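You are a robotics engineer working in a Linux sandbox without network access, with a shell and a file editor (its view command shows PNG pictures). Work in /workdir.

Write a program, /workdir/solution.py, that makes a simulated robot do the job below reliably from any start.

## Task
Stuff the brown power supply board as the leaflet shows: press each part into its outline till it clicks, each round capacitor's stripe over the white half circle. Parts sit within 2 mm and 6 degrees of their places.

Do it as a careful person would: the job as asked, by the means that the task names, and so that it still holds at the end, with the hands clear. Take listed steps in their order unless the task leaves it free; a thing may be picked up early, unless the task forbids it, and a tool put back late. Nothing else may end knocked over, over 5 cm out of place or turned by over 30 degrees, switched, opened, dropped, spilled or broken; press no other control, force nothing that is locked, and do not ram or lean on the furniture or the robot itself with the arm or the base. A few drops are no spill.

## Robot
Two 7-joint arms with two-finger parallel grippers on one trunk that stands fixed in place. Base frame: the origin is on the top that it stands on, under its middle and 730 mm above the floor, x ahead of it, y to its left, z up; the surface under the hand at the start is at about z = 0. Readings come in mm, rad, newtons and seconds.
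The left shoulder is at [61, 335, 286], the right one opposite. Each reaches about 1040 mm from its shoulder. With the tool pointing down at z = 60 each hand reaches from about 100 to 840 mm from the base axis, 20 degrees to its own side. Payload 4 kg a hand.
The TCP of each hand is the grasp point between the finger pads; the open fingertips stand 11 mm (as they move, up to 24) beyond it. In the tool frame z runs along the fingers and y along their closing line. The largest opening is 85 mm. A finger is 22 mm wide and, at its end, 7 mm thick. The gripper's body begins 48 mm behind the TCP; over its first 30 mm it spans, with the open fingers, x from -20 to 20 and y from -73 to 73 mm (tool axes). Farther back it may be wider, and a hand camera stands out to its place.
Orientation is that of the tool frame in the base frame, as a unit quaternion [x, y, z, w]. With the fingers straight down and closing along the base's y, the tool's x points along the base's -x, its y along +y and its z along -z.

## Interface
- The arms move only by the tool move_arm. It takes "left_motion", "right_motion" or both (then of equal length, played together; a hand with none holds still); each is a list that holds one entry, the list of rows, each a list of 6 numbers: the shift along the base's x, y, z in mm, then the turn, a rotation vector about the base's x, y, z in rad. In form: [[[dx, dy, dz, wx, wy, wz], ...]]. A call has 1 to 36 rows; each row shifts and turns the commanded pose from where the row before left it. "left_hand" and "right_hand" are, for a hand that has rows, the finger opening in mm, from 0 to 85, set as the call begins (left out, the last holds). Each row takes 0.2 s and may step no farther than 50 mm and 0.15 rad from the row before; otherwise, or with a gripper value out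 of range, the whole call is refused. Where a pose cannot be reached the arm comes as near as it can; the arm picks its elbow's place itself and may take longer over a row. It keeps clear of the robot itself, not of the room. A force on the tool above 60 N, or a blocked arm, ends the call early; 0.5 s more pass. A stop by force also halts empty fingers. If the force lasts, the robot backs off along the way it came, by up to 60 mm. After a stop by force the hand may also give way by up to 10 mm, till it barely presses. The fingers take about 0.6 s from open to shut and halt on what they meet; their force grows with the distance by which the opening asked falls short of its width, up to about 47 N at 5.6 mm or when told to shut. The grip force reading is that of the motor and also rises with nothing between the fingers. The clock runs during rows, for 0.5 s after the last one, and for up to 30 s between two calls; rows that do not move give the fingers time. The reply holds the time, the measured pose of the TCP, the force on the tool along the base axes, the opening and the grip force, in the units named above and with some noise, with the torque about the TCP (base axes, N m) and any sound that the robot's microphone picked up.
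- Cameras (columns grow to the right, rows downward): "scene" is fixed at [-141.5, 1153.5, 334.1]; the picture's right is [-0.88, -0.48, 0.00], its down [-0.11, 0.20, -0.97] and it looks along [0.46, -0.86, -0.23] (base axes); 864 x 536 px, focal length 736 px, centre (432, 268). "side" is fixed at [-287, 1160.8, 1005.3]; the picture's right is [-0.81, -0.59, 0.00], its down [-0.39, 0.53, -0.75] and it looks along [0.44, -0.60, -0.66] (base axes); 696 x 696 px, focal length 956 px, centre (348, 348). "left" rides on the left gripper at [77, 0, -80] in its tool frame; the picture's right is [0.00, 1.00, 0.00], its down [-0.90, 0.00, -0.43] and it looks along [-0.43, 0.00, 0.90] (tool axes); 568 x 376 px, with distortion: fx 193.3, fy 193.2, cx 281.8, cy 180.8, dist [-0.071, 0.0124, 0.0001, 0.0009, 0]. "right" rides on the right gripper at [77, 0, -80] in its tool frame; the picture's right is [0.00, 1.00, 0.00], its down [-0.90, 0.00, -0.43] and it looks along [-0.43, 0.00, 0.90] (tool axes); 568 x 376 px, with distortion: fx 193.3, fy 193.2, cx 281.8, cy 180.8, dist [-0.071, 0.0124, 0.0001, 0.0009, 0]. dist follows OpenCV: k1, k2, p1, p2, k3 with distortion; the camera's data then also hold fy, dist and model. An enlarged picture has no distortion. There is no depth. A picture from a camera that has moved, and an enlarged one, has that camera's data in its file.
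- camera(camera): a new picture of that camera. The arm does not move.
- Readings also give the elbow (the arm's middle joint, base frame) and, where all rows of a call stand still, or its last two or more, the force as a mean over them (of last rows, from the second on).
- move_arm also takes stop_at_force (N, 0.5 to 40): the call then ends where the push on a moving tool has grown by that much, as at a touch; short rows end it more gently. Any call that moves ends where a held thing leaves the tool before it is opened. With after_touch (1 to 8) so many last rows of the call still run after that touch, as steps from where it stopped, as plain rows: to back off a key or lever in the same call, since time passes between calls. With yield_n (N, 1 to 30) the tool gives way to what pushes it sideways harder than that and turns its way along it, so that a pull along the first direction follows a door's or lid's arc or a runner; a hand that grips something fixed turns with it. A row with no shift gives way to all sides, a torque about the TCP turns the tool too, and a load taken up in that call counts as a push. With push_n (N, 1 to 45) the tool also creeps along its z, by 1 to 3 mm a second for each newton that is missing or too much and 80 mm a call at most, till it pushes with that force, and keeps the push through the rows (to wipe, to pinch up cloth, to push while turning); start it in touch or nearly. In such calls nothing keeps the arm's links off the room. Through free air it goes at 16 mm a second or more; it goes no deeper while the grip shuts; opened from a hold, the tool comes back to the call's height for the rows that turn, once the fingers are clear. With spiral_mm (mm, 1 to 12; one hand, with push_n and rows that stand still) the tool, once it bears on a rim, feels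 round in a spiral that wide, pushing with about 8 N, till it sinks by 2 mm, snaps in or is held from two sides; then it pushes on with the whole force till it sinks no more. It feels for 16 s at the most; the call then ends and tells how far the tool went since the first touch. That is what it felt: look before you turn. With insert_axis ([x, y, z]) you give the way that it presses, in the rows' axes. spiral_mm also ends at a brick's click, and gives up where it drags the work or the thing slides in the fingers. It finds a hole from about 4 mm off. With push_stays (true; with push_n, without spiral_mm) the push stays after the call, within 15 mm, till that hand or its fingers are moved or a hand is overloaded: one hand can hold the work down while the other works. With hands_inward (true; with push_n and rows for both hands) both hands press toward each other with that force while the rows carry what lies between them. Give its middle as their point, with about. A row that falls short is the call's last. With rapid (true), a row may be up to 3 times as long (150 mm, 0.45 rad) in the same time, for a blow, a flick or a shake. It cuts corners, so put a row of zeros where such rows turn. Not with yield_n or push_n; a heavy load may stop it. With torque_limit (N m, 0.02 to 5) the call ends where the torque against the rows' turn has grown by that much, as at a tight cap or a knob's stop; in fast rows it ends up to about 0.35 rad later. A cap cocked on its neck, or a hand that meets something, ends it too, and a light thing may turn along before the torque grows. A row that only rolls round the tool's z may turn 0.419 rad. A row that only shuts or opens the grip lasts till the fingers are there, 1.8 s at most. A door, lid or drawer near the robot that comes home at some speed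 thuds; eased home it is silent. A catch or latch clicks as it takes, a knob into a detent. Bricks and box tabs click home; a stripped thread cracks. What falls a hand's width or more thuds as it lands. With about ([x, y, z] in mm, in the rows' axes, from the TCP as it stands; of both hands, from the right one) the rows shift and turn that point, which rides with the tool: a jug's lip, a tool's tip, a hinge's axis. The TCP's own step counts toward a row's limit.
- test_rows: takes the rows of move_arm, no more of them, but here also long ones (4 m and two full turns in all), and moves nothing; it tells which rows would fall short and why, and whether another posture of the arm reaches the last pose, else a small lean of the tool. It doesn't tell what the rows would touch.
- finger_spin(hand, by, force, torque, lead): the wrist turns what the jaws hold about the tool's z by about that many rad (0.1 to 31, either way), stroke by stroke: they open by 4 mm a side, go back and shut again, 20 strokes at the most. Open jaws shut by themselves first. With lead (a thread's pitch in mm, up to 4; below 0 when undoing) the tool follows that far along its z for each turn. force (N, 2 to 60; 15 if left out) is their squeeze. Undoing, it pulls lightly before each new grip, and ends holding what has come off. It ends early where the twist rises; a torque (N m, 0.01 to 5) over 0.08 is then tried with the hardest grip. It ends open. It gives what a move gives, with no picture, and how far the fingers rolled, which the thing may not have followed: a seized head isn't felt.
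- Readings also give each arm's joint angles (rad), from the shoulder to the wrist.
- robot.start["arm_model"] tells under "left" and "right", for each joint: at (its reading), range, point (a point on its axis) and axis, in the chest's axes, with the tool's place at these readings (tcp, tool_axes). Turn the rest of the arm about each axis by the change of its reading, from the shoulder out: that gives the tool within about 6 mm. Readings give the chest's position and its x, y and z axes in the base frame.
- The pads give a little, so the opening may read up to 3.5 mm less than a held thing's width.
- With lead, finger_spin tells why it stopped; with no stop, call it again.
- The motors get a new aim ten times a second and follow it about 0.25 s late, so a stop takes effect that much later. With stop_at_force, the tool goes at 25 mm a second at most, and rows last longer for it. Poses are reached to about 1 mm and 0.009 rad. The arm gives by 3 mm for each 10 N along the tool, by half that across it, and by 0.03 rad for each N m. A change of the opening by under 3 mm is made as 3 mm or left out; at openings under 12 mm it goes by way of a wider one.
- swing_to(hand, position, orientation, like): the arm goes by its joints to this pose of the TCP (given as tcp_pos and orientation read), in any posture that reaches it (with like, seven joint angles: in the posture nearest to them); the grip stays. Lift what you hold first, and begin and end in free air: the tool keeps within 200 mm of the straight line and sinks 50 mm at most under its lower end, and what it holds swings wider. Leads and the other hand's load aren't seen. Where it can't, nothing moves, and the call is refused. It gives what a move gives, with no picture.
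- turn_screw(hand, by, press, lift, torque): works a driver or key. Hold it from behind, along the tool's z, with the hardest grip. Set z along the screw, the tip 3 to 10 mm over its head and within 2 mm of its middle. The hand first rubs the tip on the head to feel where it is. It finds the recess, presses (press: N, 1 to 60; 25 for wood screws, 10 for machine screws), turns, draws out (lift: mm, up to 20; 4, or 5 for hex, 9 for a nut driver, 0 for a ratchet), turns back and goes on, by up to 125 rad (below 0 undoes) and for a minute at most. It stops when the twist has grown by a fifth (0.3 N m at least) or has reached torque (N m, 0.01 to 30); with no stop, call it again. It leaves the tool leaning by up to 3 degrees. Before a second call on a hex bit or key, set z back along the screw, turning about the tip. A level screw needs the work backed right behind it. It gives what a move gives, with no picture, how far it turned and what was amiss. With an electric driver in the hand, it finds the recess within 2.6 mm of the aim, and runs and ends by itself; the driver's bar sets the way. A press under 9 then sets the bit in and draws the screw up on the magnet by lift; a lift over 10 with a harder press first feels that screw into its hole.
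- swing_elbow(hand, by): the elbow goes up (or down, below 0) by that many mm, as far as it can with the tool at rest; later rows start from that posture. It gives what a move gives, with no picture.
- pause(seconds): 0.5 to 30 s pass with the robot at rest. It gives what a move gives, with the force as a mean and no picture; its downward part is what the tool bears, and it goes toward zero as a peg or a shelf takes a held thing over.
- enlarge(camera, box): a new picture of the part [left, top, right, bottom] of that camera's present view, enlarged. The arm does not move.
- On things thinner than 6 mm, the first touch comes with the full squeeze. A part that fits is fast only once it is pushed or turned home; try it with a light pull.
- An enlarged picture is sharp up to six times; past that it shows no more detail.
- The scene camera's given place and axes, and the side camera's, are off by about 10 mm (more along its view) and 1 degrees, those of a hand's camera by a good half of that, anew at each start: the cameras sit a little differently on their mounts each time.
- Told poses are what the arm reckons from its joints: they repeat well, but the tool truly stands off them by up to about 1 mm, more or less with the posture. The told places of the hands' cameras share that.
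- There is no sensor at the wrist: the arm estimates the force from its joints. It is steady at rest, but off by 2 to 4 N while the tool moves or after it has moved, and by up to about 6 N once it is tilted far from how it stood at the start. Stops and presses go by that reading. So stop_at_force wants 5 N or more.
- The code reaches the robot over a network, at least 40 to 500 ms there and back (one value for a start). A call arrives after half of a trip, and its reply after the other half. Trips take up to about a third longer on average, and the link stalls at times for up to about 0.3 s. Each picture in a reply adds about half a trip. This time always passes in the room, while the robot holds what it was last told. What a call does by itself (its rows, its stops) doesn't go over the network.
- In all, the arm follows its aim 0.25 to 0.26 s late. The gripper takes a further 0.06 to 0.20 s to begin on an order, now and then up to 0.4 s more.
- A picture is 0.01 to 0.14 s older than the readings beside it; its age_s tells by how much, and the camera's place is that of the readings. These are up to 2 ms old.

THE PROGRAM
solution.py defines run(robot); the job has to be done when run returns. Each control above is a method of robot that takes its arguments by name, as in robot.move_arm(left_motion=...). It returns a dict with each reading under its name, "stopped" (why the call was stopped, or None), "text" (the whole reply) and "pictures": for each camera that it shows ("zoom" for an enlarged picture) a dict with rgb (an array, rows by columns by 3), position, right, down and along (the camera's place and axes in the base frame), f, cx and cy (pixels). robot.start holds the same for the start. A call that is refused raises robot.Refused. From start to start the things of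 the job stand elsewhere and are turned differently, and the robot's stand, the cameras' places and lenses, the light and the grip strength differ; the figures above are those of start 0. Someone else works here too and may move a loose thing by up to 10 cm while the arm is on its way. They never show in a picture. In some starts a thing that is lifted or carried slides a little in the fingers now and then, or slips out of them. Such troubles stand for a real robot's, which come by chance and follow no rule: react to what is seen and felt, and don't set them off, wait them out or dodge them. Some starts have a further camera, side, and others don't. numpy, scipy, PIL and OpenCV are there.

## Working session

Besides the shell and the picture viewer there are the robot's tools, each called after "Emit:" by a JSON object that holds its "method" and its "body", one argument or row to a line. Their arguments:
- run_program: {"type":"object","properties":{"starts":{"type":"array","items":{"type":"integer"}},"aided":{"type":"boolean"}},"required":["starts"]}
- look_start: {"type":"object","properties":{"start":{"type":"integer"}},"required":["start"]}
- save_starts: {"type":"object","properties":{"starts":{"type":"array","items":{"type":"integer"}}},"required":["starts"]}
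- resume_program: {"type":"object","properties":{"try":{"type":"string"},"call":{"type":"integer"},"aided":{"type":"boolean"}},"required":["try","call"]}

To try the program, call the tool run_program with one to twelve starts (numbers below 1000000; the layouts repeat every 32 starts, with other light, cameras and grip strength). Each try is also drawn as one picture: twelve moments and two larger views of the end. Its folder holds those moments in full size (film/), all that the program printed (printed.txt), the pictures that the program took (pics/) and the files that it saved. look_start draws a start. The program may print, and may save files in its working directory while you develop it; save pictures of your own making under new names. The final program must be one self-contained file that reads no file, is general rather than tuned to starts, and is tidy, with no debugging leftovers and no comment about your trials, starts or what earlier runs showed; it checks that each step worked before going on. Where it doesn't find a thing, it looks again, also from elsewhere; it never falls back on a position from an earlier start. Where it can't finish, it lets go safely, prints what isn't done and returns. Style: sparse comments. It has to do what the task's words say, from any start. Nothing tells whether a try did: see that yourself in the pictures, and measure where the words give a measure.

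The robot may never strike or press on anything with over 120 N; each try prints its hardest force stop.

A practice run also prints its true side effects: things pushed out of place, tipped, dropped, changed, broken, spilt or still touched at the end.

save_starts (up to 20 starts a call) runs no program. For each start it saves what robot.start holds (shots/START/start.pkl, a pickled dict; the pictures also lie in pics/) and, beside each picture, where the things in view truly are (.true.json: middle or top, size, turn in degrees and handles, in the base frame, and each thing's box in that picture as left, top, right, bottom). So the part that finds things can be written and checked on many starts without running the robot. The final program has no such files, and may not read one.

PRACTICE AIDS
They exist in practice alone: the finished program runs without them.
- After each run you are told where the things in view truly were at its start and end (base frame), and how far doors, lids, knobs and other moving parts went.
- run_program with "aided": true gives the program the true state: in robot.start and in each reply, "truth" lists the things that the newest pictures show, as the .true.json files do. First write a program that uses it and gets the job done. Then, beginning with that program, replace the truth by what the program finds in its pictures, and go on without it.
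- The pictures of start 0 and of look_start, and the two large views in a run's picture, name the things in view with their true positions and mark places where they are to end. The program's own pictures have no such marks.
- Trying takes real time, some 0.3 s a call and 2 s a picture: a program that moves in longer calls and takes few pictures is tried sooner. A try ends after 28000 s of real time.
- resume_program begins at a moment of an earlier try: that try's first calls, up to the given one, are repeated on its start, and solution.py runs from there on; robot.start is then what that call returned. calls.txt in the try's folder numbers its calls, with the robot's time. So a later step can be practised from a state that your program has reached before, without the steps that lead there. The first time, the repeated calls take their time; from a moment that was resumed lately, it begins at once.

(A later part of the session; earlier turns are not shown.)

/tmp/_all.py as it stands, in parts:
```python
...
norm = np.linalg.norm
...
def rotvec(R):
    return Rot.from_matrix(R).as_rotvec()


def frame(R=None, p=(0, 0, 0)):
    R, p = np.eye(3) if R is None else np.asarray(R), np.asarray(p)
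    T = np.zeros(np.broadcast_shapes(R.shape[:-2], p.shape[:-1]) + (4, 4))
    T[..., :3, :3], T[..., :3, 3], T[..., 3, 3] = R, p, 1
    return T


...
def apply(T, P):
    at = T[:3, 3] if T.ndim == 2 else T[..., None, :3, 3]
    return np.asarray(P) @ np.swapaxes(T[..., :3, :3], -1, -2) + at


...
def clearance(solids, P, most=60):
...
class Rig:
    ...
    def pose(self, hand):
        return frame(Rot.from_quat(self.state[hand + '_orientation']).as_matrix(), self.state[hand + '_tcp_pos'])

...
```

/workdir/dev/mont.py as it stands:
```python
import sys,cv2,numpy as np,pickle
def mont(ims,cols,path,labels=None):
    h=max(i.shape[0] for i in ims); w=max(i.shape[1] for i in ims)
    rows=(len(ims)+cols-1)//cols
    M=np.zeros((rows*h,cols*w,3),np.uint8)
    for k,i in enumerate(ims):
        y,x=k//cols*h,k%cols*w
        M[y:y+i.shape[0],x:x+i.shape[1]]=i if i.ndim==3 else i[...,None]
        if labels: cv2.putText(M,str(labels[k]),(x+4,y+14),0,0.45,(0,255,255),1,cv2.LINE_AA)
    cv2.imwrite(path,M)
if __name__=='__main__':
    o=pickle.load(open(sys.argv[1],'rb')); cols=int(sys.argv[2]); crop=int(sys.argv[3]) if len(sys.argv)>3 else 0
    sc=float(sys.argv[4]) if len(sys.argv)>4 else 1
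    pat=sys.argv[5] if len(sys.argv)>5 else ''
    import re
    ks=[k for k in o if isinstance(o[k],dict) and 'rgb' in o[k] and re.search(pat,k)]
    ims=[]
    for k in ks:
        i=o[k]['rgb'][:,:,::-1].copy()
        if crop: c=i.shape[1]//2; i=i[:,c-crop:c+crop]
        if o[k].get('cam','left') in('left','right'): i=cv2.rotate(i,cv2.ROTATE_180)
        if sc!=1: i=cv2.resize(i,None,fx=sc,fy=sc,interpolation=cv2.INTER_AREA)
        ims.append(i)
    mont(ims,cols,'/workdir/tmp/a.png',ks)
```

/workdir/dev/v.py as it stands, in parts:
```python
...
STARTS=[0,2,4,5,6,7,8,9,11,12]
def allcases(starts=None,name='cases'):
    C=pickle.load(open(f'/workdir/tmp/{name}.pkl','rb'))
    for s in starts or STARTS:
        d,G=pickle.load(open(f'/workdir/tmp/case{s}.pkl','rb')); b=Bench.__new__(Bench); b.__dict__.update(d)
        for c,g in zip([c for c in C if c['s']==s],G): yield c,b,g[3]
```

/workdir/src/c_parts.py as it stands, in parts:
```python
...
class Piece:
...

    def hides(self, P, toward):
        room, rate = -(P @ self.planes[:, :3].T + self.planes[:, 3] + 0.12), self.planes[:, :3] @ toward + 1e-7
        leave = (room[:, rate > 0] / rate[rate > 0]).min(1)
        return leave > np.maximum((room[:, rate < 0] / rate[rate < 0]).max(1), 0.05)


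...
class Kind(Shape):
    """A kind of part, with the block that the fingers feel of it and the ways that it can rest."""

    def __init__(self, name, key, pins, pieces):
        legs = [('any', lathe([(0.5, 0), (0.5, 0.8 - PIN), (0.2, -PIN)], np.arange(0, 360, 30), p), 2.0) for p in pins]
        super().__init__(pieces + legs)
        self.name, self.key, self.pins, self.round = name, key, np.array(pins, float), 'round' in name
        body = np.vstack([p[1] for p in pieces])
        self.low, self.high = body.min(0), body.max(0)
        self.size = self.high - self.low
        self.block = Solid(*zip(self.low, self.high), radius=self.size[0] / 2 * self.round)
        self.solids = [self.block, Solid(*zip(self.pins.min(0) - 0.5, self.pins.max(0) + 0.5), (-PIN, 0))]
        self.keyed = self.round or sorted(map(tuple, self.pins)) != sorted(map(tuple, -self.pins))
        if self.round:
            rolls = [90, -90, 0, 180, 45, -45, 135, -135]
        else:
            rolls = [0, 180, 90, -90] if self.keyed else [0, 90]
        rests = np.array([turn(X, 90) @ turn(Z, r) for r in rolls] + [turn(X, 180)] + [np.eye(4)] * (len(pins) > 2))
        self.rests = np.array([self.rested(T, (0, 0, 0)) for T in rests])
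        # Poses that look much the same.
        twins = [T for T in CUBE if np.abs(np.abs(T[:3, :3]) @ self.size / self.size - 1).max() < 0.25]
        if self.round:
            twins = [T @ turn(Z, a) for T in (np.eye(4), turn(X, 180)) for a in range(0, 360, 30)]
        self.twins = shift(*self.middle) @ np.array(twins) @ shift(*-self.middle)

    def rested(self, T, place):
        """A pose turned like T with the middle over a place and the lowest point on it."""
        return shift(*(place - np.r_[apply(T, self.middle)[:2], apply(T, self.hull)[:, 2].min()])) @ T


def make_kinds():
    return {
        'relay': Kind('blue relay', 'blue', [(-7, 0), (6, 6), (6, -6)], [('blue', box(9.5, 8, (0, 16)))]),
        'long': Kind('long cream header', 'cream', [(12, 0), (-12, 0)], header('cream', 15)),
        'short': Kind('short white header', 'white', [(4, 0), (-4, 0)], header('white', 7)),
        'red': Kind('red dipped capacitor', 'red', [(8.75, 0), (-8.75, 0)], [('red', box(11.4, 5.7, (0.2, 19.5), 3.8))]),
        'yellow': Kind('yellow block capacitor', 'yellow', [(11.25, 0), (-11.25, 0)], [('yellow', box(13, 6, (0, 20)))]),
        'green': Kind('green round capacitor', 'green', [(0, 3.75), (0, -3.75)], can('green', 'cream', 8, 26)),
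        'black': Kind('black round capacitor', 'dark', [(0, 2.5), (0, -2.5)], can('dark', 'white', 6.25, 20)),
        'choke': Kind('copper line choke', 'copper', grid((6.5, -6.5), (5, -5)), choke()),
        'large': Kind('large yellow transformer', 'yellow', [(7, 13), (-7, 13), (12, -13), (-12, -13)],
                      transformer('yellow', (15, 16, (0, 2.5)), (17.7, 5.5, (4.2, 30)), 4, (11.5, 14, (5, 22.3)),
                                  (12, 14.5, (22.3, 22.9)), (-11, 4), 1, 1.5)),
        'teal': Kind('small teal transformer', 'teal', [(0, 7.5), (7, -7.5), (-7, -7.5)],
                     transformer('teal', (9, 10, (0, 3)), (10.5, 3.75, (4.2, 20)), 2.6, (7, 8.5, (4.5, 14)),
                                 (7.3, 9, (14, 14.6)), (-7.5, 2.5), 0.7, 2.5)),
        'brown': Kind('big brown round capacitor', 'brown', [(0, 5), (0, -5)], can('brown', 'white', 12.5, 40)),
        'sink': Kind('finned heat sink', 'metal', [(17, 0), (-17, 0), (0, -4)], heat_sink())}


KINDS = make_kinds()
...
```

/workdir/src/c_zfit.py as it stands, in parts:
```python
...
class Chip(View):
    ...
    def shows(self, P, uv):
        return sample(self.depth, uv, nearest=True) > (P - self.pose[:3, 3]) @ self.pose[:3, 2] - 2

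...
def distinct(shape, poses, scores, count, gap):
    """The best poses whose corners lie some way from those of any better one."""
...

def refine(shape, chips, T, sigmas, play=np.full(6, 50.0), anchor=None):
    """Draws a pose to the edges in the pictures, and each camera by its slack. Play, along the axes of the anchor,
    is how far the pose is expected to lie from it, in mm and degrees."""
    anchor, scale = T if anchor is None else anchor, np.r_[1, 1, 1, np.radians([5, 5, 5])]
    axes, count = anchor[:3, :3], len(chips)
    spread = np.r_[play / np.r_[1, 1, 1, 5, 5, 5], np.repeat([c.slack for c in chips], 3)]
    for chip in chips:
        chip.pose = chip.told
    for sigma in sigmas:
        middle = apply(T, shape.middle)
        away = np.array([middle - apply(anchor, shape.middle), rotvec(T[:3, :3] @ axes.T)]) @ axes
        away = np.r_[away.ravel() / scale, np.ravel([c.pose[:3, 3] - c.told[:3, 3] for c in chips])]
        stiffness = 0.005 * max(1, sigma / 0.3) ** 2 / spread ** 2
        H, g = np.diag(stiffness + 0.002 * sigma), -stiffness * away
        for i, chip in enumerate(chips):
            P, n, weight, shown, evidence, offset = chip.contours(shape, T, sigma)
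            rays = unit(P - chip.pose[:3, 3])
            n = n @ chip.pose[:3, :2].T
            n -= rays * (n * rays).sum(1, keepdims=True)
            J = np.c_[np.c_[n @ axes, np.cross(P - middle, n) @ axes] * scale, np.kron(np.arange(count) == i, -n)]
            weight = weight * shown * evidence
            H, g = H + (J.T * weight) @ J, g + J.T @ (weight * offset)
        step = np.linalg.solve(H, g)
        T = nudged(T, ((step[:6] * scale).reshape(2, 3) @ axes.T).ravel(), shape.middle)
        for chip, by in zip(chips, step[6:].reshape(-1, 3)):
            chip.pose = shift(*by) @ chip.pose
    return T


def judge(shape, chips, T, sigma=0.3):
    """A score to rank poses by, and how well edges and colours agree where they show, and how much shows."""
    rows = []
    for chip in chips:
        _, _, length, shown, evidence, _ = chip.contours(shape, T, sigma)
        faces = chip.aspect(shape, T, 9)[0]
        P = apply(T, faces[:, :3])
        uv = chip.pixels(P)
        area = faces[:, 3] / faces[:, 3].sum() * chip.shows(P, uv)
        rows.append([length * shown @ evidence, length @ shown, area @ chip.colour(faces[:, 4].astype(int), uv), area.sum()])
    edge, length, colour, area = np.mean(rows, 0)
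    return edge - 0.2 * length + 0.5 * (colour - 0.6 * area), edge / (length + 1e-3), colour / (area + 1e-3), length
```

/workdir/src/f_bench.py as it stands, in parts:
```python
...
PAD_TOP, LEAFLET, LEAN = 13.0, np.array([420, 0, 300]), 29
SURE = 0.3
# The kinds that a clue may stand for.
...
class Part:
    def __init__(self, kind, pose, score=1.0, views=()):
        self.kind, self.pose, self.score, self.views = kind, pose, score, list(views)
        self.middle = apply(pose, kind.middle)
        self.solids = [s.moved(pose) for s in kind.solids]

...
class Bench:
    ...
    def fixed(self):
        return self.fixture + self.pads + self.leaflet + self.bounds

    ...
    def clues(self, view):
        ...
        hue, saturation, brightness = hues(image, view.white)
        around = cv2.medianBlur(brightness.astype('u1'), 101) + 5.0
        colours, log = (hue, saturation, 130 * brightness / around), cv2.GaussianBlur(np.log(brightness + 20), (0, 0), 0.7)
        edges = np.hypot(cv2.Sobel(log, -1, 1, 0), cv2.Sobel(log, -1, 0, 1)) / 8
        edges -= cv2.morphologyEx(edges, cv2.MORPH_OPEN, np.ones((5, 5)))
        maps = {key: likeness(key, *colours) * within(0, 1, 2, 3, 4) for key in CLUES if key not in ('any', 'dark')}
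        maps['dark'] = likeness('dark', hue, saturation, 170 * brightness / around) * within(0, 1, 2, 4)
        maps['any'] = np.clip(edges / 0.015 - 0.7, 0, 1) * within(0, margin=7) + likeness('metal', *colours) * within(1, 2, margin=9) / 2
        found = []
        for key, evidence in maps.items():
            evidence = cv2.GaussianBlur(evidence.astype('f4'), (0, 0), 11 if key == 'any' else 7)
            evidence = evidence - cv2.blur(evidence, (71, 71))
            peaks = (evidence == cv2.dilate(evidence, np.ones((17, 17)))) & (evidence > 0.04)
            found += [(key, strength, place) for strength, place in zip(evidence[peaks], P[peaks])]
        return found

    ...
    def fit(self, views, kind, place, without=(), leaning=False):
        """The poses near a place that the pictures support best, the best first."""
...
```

View /workdir/tmp/a.png

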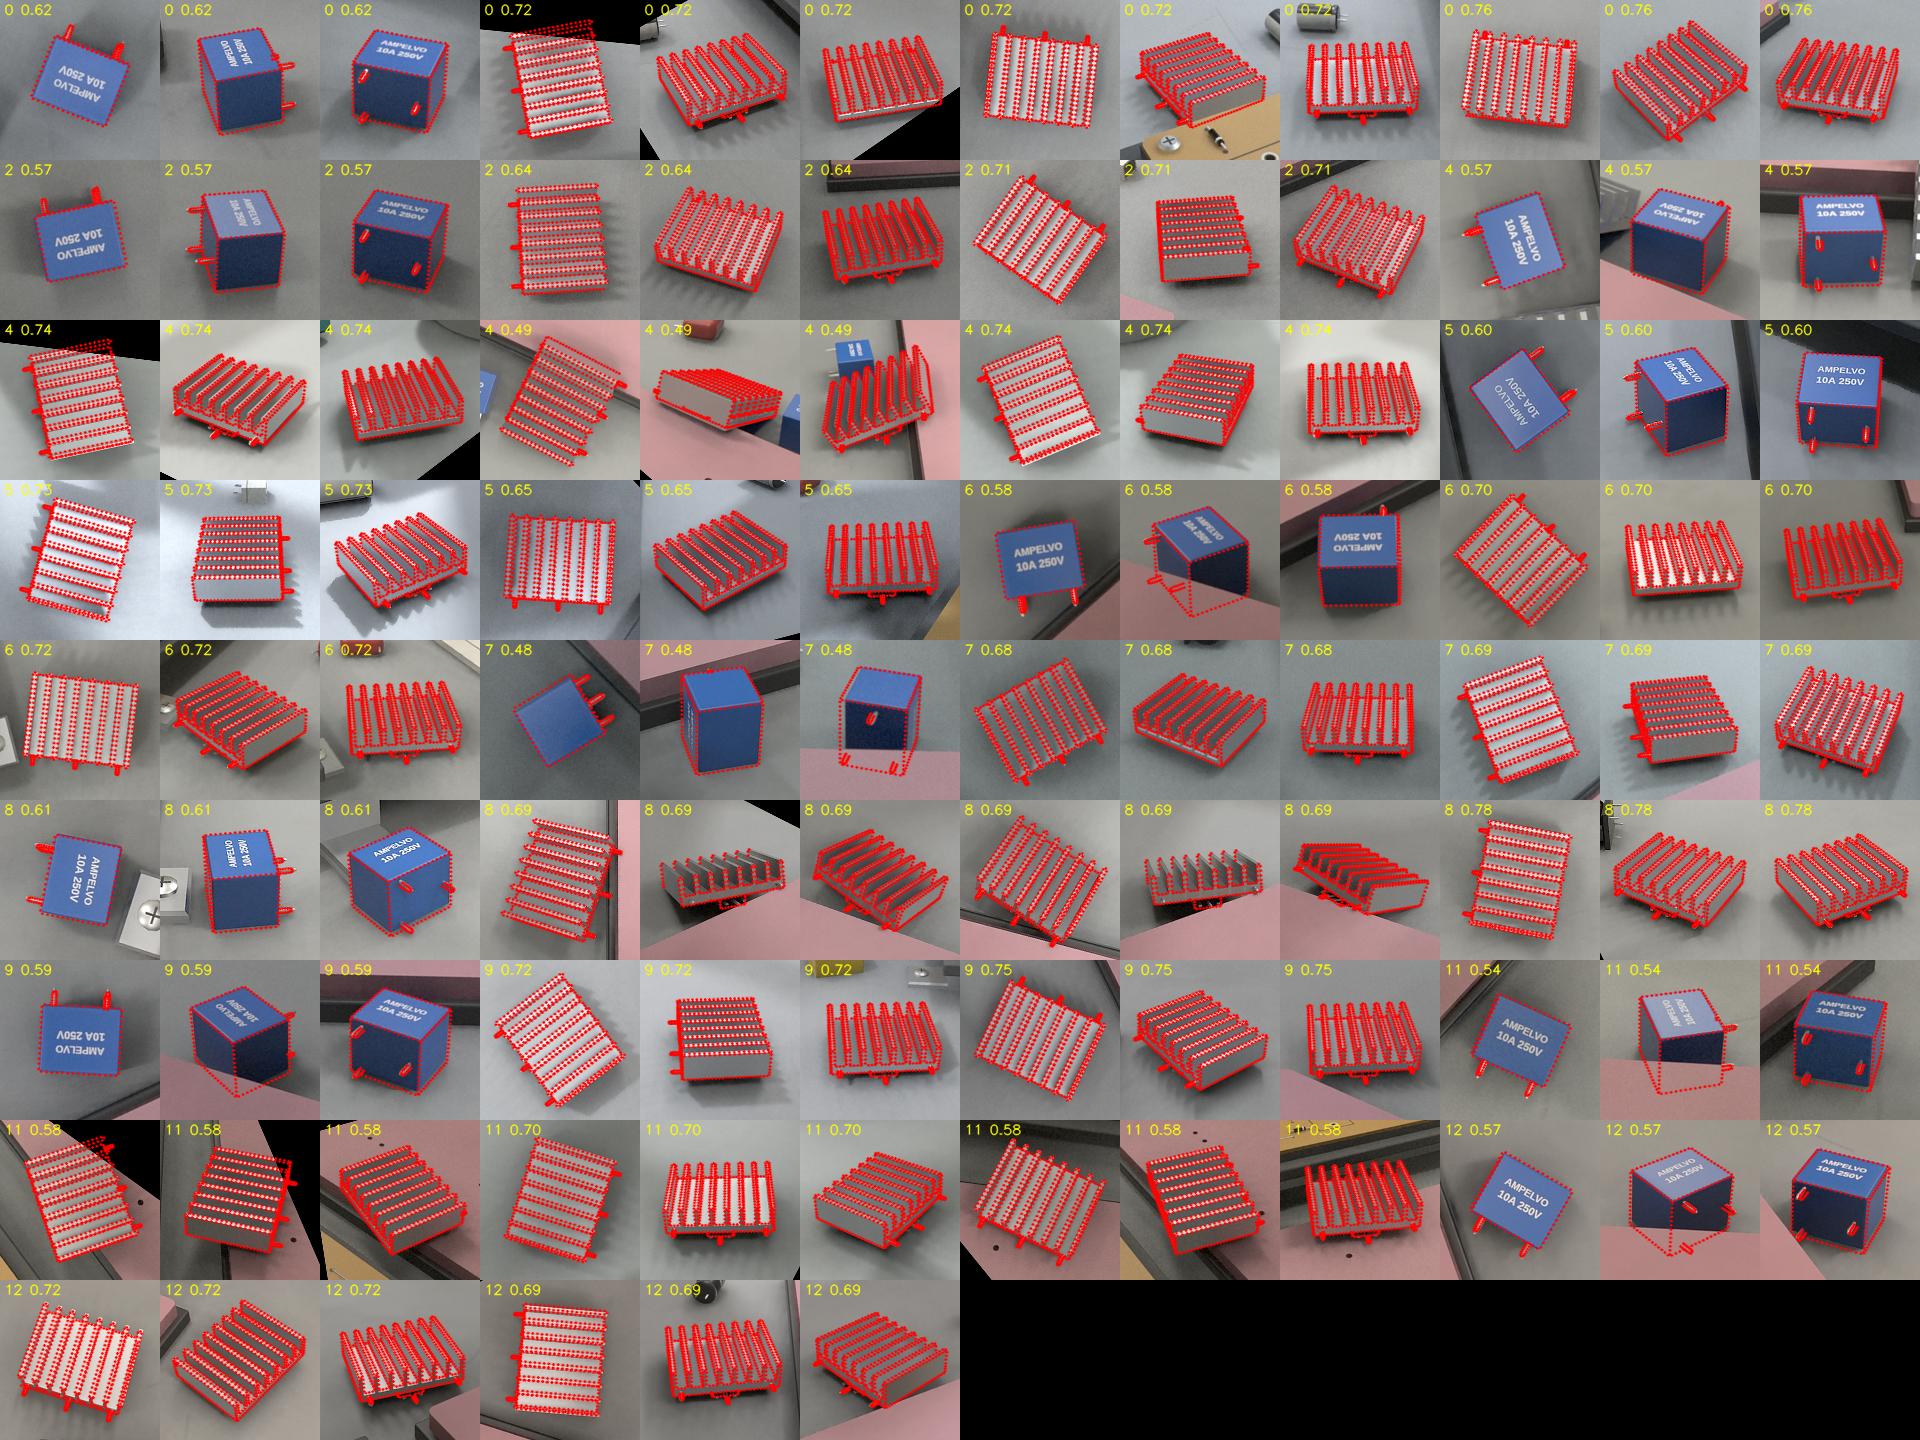

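```bash
cd /workdir && for r in 009 010 011 012; do echo "== $r"; grep -iE "spiral|sank|snap|felt|slid|bears|stopp" runs/${r}_start0/printed.txt | cut -c1-330 | head -14; done; tail -25 runs/012_start0/solution.py
```

```text
== 009
== 010
spiral 75.3 [-2.   0.4  1.5] [-0.5 -0.2  0.1] [0.0, -1.1, 1.1] 9.6 the left tool went since the first touch: [0.2, 2.2, -3.2] / stopped in row 2 (left hand): it sank and bears again, or is held from two sides; the commanded pose is now the measured one
d 83.7 [-1.7  0.1  0.1] [-0.5 -0.3  0.1] [-2.4, -1.9, 11.4] 9.6 heard: snap
== 011
== 012
        b.rel('left',[0,0,3],still=2); b.rep('left','pull')
        if b.r['left_contact_force'][2]<-2.5: break
    b.grip('left',w); b.rel('left',[0,0,30],still=3)
    c=b.zoom('left',S[:3,3],45,name+' after'); print([t for t in c['truth'] if np.linalg.norm(t['centre']-S[:3,3])<30], S[:3,3])
    b.rel('left',[0,0,80],n=2)
def run(robot):
    b=B(robot)
    def Y(a,pitch=0): return rot([0,0,np.radians(a)])@rot([0,np.radians(pitch),0])@DOWN
    b.swing('right',frame(DOWN,[330,-150,150]),seed=np.array([0,0.3,0,1.8,0,1,1.57]))
    b.swing('left',frame(DOWN,[350,330,250]),seed=np.array([0,0.3,0,1.8,0,1,-1.57]))
    b.swing('left',look([330,-150,220],420,-90,5,180)) or b.swing('left',look([330,-150,220],420,-90,5,0))
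    for a in (0,90):
        b.go('right',frame(Y(a),[330,-150,150]))
        for w in (85,35,0):
            b.grip('right',w,5)
            b.zoom('left',[330,-150,205],50,'g %d %d'%(a,w))
        b.zoom('left',[330,-150,260],95,'G %d'%a)
        b.cam('left','W %d'%a)
    b.grip('right',85,1)
    b.go('right',frame(Y(0),[330,-400,250]))
    b.swing('left',frame(DOWN,[350,330,250]),seed=np.array([0,0.3,0,1.8,0,1,-1.57]))
    for k,(P,d,az,el) in enumerate([([0,0,60],420,200,50),([0,0,60],420,170,50),([560,310,120],420,0,55),([560,310,120],420,35,50),([560,310,120],420,-40,50)]):
        if b.swing('left',look(P,d,az,el)):
            b.cam('left','w%d'%k); b.zoom('left',P,100,'z%d'%k)
    b.save()
```

```bash
cd /workdir && cat runs/010_start0/printed.txt | cut -c1-220 | tail -32; tail -22 runs/010_start0/solution.py; grep -n "def extra" -A8 runs/010_start0/solution.py
```

```text
corr 57.2 [ 0.3 -0.   7.2] [ 0.2 -0.  -0.2] [0.7, -0.6, 0.1] 9.6 
[0.3, 0, 0] 58.5 [0.2 0.  7.2] [ 0.2  0.1 -0.2] [0.7, -0.5, 0.0] 9.6 
[0.3, 0, 0] 59.8 [ 0.3 -0.   7.2] [ 0.2 -0.  -0.2] [0.7, -0.5, 0.1] 9.6 
[-0.3, 0, 0] 61.2 [ 0.3 -0.   7.2] [ 0.2 -0.  -0.2] [0.7, -0.5, 0.1] 9.6 
[-0.3, 0, 0] 62.6 [0.2 0.  7.2] [ 0.2  0.1 -0.2] [0.6, -0.5, 0.2] 9.6 
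[0, 0.3, 0] 63.9 [ 0.3 -0.   7.2] [ 0.2 -0.  -0.2] [0.7, -0.4, 0.1] 9.6 
[0, 0.3, 0] 65.3 [ 0.3 -0.   7.2] [ 0.2 -0.  -0.2] [0.7, -0.4, 0.1] 9.6 
[0, -0.3, 0] 66.6 [ 0.3 -0.   7.2] [ 0.2 -0.  -0.2] [0.7, -0.4, 0.0] 9.6 
[0, -0.3, 0] 68.0 [ 0.3 -0.   7.2] [ 0.2 -0.  -0.2] [0.7, -0.4, 0.1] 9.6 
low 69.3 [-0.3  0.   4.8] [ 0.2  0.1 -0.2] [0.1, -1.0, 1.0] 9.6 
spiral 75.3 [-2.   0.4  1.5] [-0.5 -0.2  0.1] [0.0, -1.1, 1.1] 9.6 the left tool went since the first touch: [0.2, 2.2, -3.2] / stopped in row 2 (left hand): it sank and bears again, or is held from two sides; the comman
5.853977203369141
d 77.5 [-2.   0.4  1.5] [-0.5 -0.2  0.1] [-0.2, -1.3, 2.8] 9.6 
d 79.0 [-2.   0.4  1.4] [-0.5 -0.2  0.1] [-0.7, -1.4, 5.3] 9.6 
d 80.6 [-2.   0.4  1.3] [-0.5 -0.2  0.1] [-1.4, -1.6, 7.8] 9.6 
d 82.2 [-1.8  0.4  1.3] [-0.5 -0.3  0.1] [-1.9, -1.8, 10.3] 9.6 
d 83.7 [-1.7  0.1  0.1] [-0.5 -0.3  0.1] [-2.4, -1.9, 11.4] 9.6 heard: snap
d 85.2 [-1.7  0.1  0.1] [-0.5 -0.3  0.1] [-2.4, -1.8, 13.5] 9.6 
d 86.8 [-1.7  0.1  0.1] [-0.5 -0.3  0.1] [-3.0, -2.0, 16.0] 9.6 
d 88.3 [-1.7  0.1  0.1] [-0.5 -0.3  0.1] [-3.5, -2.3, 18.5] 9.6 
d 89.8 [-1.7  0.1  0.1] [-0.5 -0.3  0.1] [-4.0, -2.3, 21.1] 9.6 
d 91.3 [-1.7  0.1  0.1] [-0.5 -0.3  0.1] [-4.6, -2.6, 23.6] 9.6 
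d 92.8 [-1.7  0.1  0.1] [-0.5 -0.3  0.1] [-5.1, -2.9, 26.1] 9.6 
d 94.5 [-1.7  0.1  0.1] [-0.5 -0.3  0.1] [-5.7, -3.0, 28.7] 9.6 
u 96.7 [-1.8  0.1 -0.1] [-0.5 -0.2  0.1] [-4.8, -2.7, 23.3] 9.6 
u 98.2 [-1.8  0.  -0.2] [-0.5 -0.2  0.1] [-3.6, -2.5, 18.2] 9.6 
u 99.7 [-1.7  0.  -0.4] [-0.5 -0.2  0.1] [-2.5, -2.0, 13.3] 9.6 
u 101.3 [-1.7  0.  -0.4] [-0.5 -0.2  0.1] [-1.4, -1.6, 8.2] 9.6 
u 102.8 [-1.7  0.  -0.4] [-0.5 -0.2  0.1] [-0.1, -1.2, 3.3] 9.6 
u 104.3 [-1.7  0.  -0.4] [-0.5 -0.2  0.1] [0.8, -0.8, -2.3] 9.6 
u 105.9 [-1.7  0.  -0.3] [-0.5 -0.2  0.1] [1.4, -0.7, -8.8] 9.6 
[{'name': 'short white header', 'centre': [379.0, 418.0, 34.0], 'size': [14.0, 10.0, 16.0], 'yaw': -90.0, 'tilt': 0, 'foot_top_z': [26.0, 42.0]}] [378.79759739 417.65739514  30.38      ]
            r=b.r; E=inv(S)@b.T('left')@inv(GL); print(tag,r['time'],E[:3,3].round(1),np.degrees(rotvec(E[:3,:3])).round(1),r['left_contact_force'],r['left_grip_width'],b.extra())
        over(b,S,GL)
        b.go('left',up(S@GL,7)); rep('a')
        for i in range(3):
            b.go('left',up(S@GL,7),still=1); rep('corr')
        for d in ([.3,0,0],[.3,0,0],[-.3,0,0],[-.3,0,0],[0,.3,0],[0,.3,0],[0,-.3,0],[0,-.3,0]):
            b.rel('left',S[:3,:3]@d,still=1); rep(d)
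        b.rel('left',[0,0,-2],still=1); rep('low')
        t=time.time()
        b.rel('left',[0,0,0],n=2,push_n=4,spiral_mm=2.5); rep('spiral'); print(time.time()-t)
        b.zoom('left',S[:3,3],45,'sp')
        for i in range(14):
            b.rel('left',[0,0,-1],still=2); rep('d')
            if b.r['left_contact_force'][2]>28 or 'click' in b.r['text']: break
        b.zoom('left',S[:3,3],45,'in')
        for i in range(14):
            b.rel('left',[0,0,2],still=2); rep('u')
            if b.r['left_contact_force'][2]<-4: break
        b.grip('left',18); b.rel('left',[0,0,30],still=3)
        c=b.zoom('left',S[:3,3],45,' after'); print([t for t in c['truth'] if np.linalg.norm(t['centre']-S[:3,3])<30], S[:3,3])
    finally:
        b.save()
94:    def extra(s):
95-        return ' / '.join(l for l in s.r['text'].split('\n') if not l.startswith(('left','right','chest','time')))
96-    def go(s, h, G, step=40, still=2, **kw):
97-        T=s.T(h); d=G[:3,3]-T[:3,3]; w=rotvec(G[:3,:3]@T[:3,:3].T)
98-        n = int(max(1, np.ceil(np.linalg.norm(d)/step), np.ceil(np.linalg.norm(w)/0.14)))
99-        rows = [list(map(float, list(d/n)+list(w/n)))]*n + [[0]*6]*still
100-        s.r = s.robot.move_arm(**{h+'_motion':[rows]}, **kw)
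101-        E=inv(G)@s.T(h)
102-        if s.r['stopped'] or np.linalg.norm(E[:3,3])>2: s.rep(h,'go short %s'%np.round(G[:3,3]))
```

```bash
cd /workdir && python3 - <<'E'
p='src/c_parts.py'; s=open(p).read()
s=s.replace("""    def hides(self, P, toward):
        room, rate = -(P @ self.planes[:, :3].T + self.planes[:, 3] + 0.12), self.planes[:, :3] @ toward + 1e-7
        leave = (room[:, rate > 0] / rate[rate > 0]).min(1)
        return leave > np.maximum((room[:, rate < 0] / rate[rate < 0]).max(1), 0.05)
""","""    def span(self, P, way, skin=0):
        \"\"\"Where lines through some points enter and leave the piece.\"\"\"
        room, rate = -(P @ self.planes[:, :3].T + self.planes[:, 3] + skin), self.planes[:, :3] @ way + 1e-7
        return (room[:, rate < 0] / rate[rate < 0]).max(1), (room[:, rate > 0] / rate[rate > 0]).min(1)

    def hides(self, P, toward):
        enter, leave = self.span(P, toward, 0.12)
        return leave > np.maximum(enter, 0.05)
""")
s=s.replace('''    """A kind of part, with the block that the fingers feel of it and the ways that it can rest."""

    def __init__(self, name, key, pins, pieces):''','''    """A kind of part, with the score of a usual right fit, the block that it fills and the ways that it can rest."""

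    def __init__(self, name, usual, pins, pieces):''')
s=s.replace("self.name, self.key, self.pins, self.round = name, key,","self.name, self.usual, self.pins, self.round = name, usual,")
for a,b in [("'blue relay', 'blue'","'blue relay', 0.58"),("header', 'cream', [(12","header', 0.72, [(12"),("header', 'white', [(4","header', 0.6, [(4"),
  ("capacitor', 'red', [","capacitor', 0.66, ["),("capacitor', 'yellow', [","capacitor', 0.65, ["),("capacitor', 'green', [","capacitor', 0.51, ["),
  ("capacitor', 'dark', [","capacitor', 0.58, ["),("choke', 'copper', grid","choke', 0.55, grid"),("transformer', 'yellow', [","transformer', 0.38, ["),
  ("transformer', 'teal', [","transformer', 0.46, ["),("capacitor', 'brown', [","capacitor', 0.46, ["),("sink', 'metal', [","sink', 0.7, [")]:
    assert a in s,a; s=s.replace(a,b)
s=s.replace("""    def rested(self, T, place):""","""    def differ(self, A, B):
        \"\"\"Whether two poses differ in more than what the part's symmetry allows.\"\"\"
        a, b = (apply(T, np.c_[self.pins, np.zeros(len(self.pins))]) for T in (A, B))
        return norm(a - b if self.keyed else np.minimum(abs(a - b), abs(a - b[::-1])), axis=1).max() > 2.5

    def rested(self, T, place):""")
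open(p,'w').write(s)

p='src/c_zfit.py'; s=open(p).read()
s=s.replace('''def refine(shape, chips, T, sigmas, play=np.full(6, 50.0), anchor=None):
    """Draws a pose to the edges in the pictures, and each camera by its slack. Play, along the axes of the anchor,
    is how far the pose is expected to lie from it, in mm and degrees."""
    anchor, scale = T if anchor is None else anchor, np.r_[1, 1, 1, np.radians([5, 5, 5])]
    axes, count = anchor[:3, :3], len(chips)
''','''def refine(shape, chips, T, sigmas, play=np.full(6, 50.0), axes=np.eye(3)):
    """Draws a pose to the edges in the pictures, and each camera by its slack.
    Play is how far the pose is expected to be off along and about some axes, in mm and degrees."""
    anchor, scale, count = T, np.r_[1, 1, 1, np.radians([5, 5, 5])], len(chips)
''').replace("rotvec(T[:3, :3] @ axes.T)]) @ axes","rotvec(T[:3, :3] @ anchor[:3, :3].T)]) @ axes")
s=s.replace('''    """A score to rank poses by, and how well edges and colours agree where they show, and how much shows."""''','''    """How well edges and colours agree with a pose; about 1 for a right one in plain view."""''')
s=s.replace("    return edge - 0.2 * length + 0.5 * (colour - 0.6 * area), edge / (length + 1e-3), colour / (area + 1e-3), length","    return (edge - 0.2 * length + 0.5 * (colour - 0.6 * area)) / shape.usual / max(length, 0.6) ** 0.7")
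open(p,'w').write(s)

p='src/f_bench.py'; s=open(p).read()
s=s.replace("SURE = 0.3","SURE = 0.6")
old=s[s.index("        found = []\n        for _ in range(3):"):]
new='''        found, around = [], self.fixed() + [self.table]
        for _ in range(3):
            lead = found[0].score if found else -9
            for T in distinct(kind, poses, np.array([judge(kind, fine, T, 0.7) for T in poses]), 5, 1.5):
                T = refine(kind, fine, T, (1, 0.7, 0.5, 0.35, 0.3))
                gap = clearance(around, apply(T, kind.faces[:, :3])).min()
                found.append(Part(kind, T, judge(kind, fine, T) - 0.08 * max(-2 - gap, 0)))
            found.sort(key=lambda p: -p.score)
            if found[0].score < lead + 0.02:
                break
            poses = found[0].pose @ np.vstack([kind.twins, frame(None, 5 * np.r_[np.eye(3), -np.eye(3)])])
        return found
'''
s=s.replace(old,new)
s=s.replace("""    def __init__(self, kind, pose, score=1.0, views=()):
        self.kind, self.pose, self.score, self.views = kind, pose, score, list(views)""","""    def __init__(self, kind, pose, score=1.0):
        self.kind, self.pose, self.score = kind, pose, score""")
s=s.replace("""            found += [(key, strength, place) for strength, place in zip(evidence[peaks], P[peaks])]""","""            if key in ('yellow', 'cream', 'brown', 'copper', 'any'):
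                evidence[what == 1] *= 0.5
            found += [(key, strength, place) for strength, place in zip(evidence[peaks], P[peaks])]""")
open(p,'w').write(s)
E
cat > tmp/t.py <<'E'
exec(open('/workdir/dev/v.py').read())
for c,b,V in allcases(STARTS[int(sys.argv[1])::2]):
    if not c['kind'] or len(V)<3: continue
    k=KINDS[c['kind']]; t=time.process_time()
    f=b.fit(V,k,c['place']); lean=f[0].score
    if f[0].score<0.85: f=max([f,b.fit(V,k,c['place'],leaning=True)],key=lambda f:f[0].score)
    p=f[0]; rival=max([q.score for q in f if k.differ(q.pose,p.pose)]+[0])
    print(c['s'],c['kind'],'%.2f %.2f margin %.2f'%(lean,p.score,p.score-rival),'CHANGED' if k.differ(p.pose,c['pose']) else '', p.middle, p.pose[2,:3],'low %.1f'%apply(p.pose,k.hull)[:,2].min(),'%.1fs'%(time.process_time()-t))
E
export OMP_NUM_THREADS=1 OPENBLAS_NUM_THREADS=1; python3 tmp/t.py 0 > tmp/o1.txt & python3 tmp/t.py 1 > tmp/o2.txt; wait; cat tmp/o1.txt tmp/o2.txt > tmp/o.txt; wc -l tmp/o.txt; awk '$4<0.83 || $6<0.06 || /CHANGED/' tmp/o.txt | sort -k2,2; grep -o "low [-0-9.]*" tmp/o.txt | awk '{print $2}' | sort -n | awk '{a[NR]=$1} END{for(i=1;i<=NR;i+=10) printf "%s ",a[i]}'
```

```text
194 tmp/o.txt
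11 brown 0.92 0.92 margin 0.02  [200.53 -38.69  12.05] [ 1.   -0.09  0.  ] low -0.5 0.7s
11 green 0.71 0.71 margin 0.20  [587.46 614.11   8.04] [-0.04  1.    0.  ] low -0.1 1.5s
6 large 0.80 0.80 margin 0.17  [ 151.57 -238.83   20.05] [0.   0.02 1.  ] low 0.7 2.5s
0 sink 1.05 1.05 margin 0.03  [363.29 138.66   7.83] [ 0.  1. -0.] low 0.3 0.6s
0 sink 1.09 1.09 margin 0.02  [165.37 505.98   7.73] [-0.  1.  0.] low 0.2 0.6s
0 sink 1.10 1.10 margin 0.03  [363.19 138.68   7.57] [0. 1. 0.] low 0.0 0.7s
11 sink 0.00 0.83 margin 0.04  [340.42 572.21  21.59] [-0.    1.   -0.01] low 14.1 1.7s
11 sink 1.00 1.00 margin 0.03  [175.46 205.2    6.68] [-0.  1. -0.] low -0.8 0.5s
12 sink 0.99 0.99 margin 0.04  [ 255.79 -218.13    7.87] [-0.  1. -0.] low 0.4 0.5s
12 sink 1.03 1.03 margin 0.05  [135.36 427.81   7.83] [0. 1. 0.] low 0.3 0.6s
2 sink 0.91 0.91 margin 0.05  [164.96 481.17   6.89] [-0.    1.   -0.01] low -0.6 0.7s
2 sink 1.02 1.02 margin 0.05  [471.72 -53.89   7.62] [ 0.  1. -0.] low 0.1 0.5s
4 sink 0.78 0.78 margin 0.05  [337.78 564.95  11.54] [-0.42  0.91  0.02] low 0.1 1.9s
4 sink 0.95 0.95 margin 0.03  [115.47  41.78   7.85] [-0.    1.   -0.03] low 0.4 0.6s
5 sink 1.05 1.05 margin 0.01  [162.11 126.25   7.62] [-0.  1. -0.] low 0.1 0.5s
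6 sink 1.00 1.00 margin 0.05  [187.98 535.5    7.44] [ 0.  1. -0.] low -0.1 0.6s
6 sink 1.02 1.02 margin 0.03  [454.59 110.21   7.94] [ 0.    1.   -0.01] low 0.4 0.6s
7 sink 0.97 0.97 margin 0.04  [256.46 753.53   7.92] [-0.  1. -0.] low 0.4 0.6s
7 sink 0.98 0.98 margin 0.03  [431.89 -76.72   8.23] [-0.01  1.   -0.01] low 0.7 0.6s
8 sink 0.87 0.87 margin 0.04  [ 397.34 -159.11    9.08] [-0.    0.92 -0.38] low 0.2 0.8s
8 sink 1.11 1.11 margin 0.02  [147.98 568.68   7.76] [0. 1. 0.] low 0.3 0.6s
9 sink 1.08 1.08 margin 0.02  [230.07 638.98   7.77] [ 0.  1. -0.] low 0.3 0.6s
-1.3 -0.8 -0.7 -0.5 -0.3 -0.2 -0.1 -0.1 -0.0 0.0 0.1 0.1 0.2 0.2 0.3 0.4 0.4 0.6 0.8 0.97 1.02 7.6 
```

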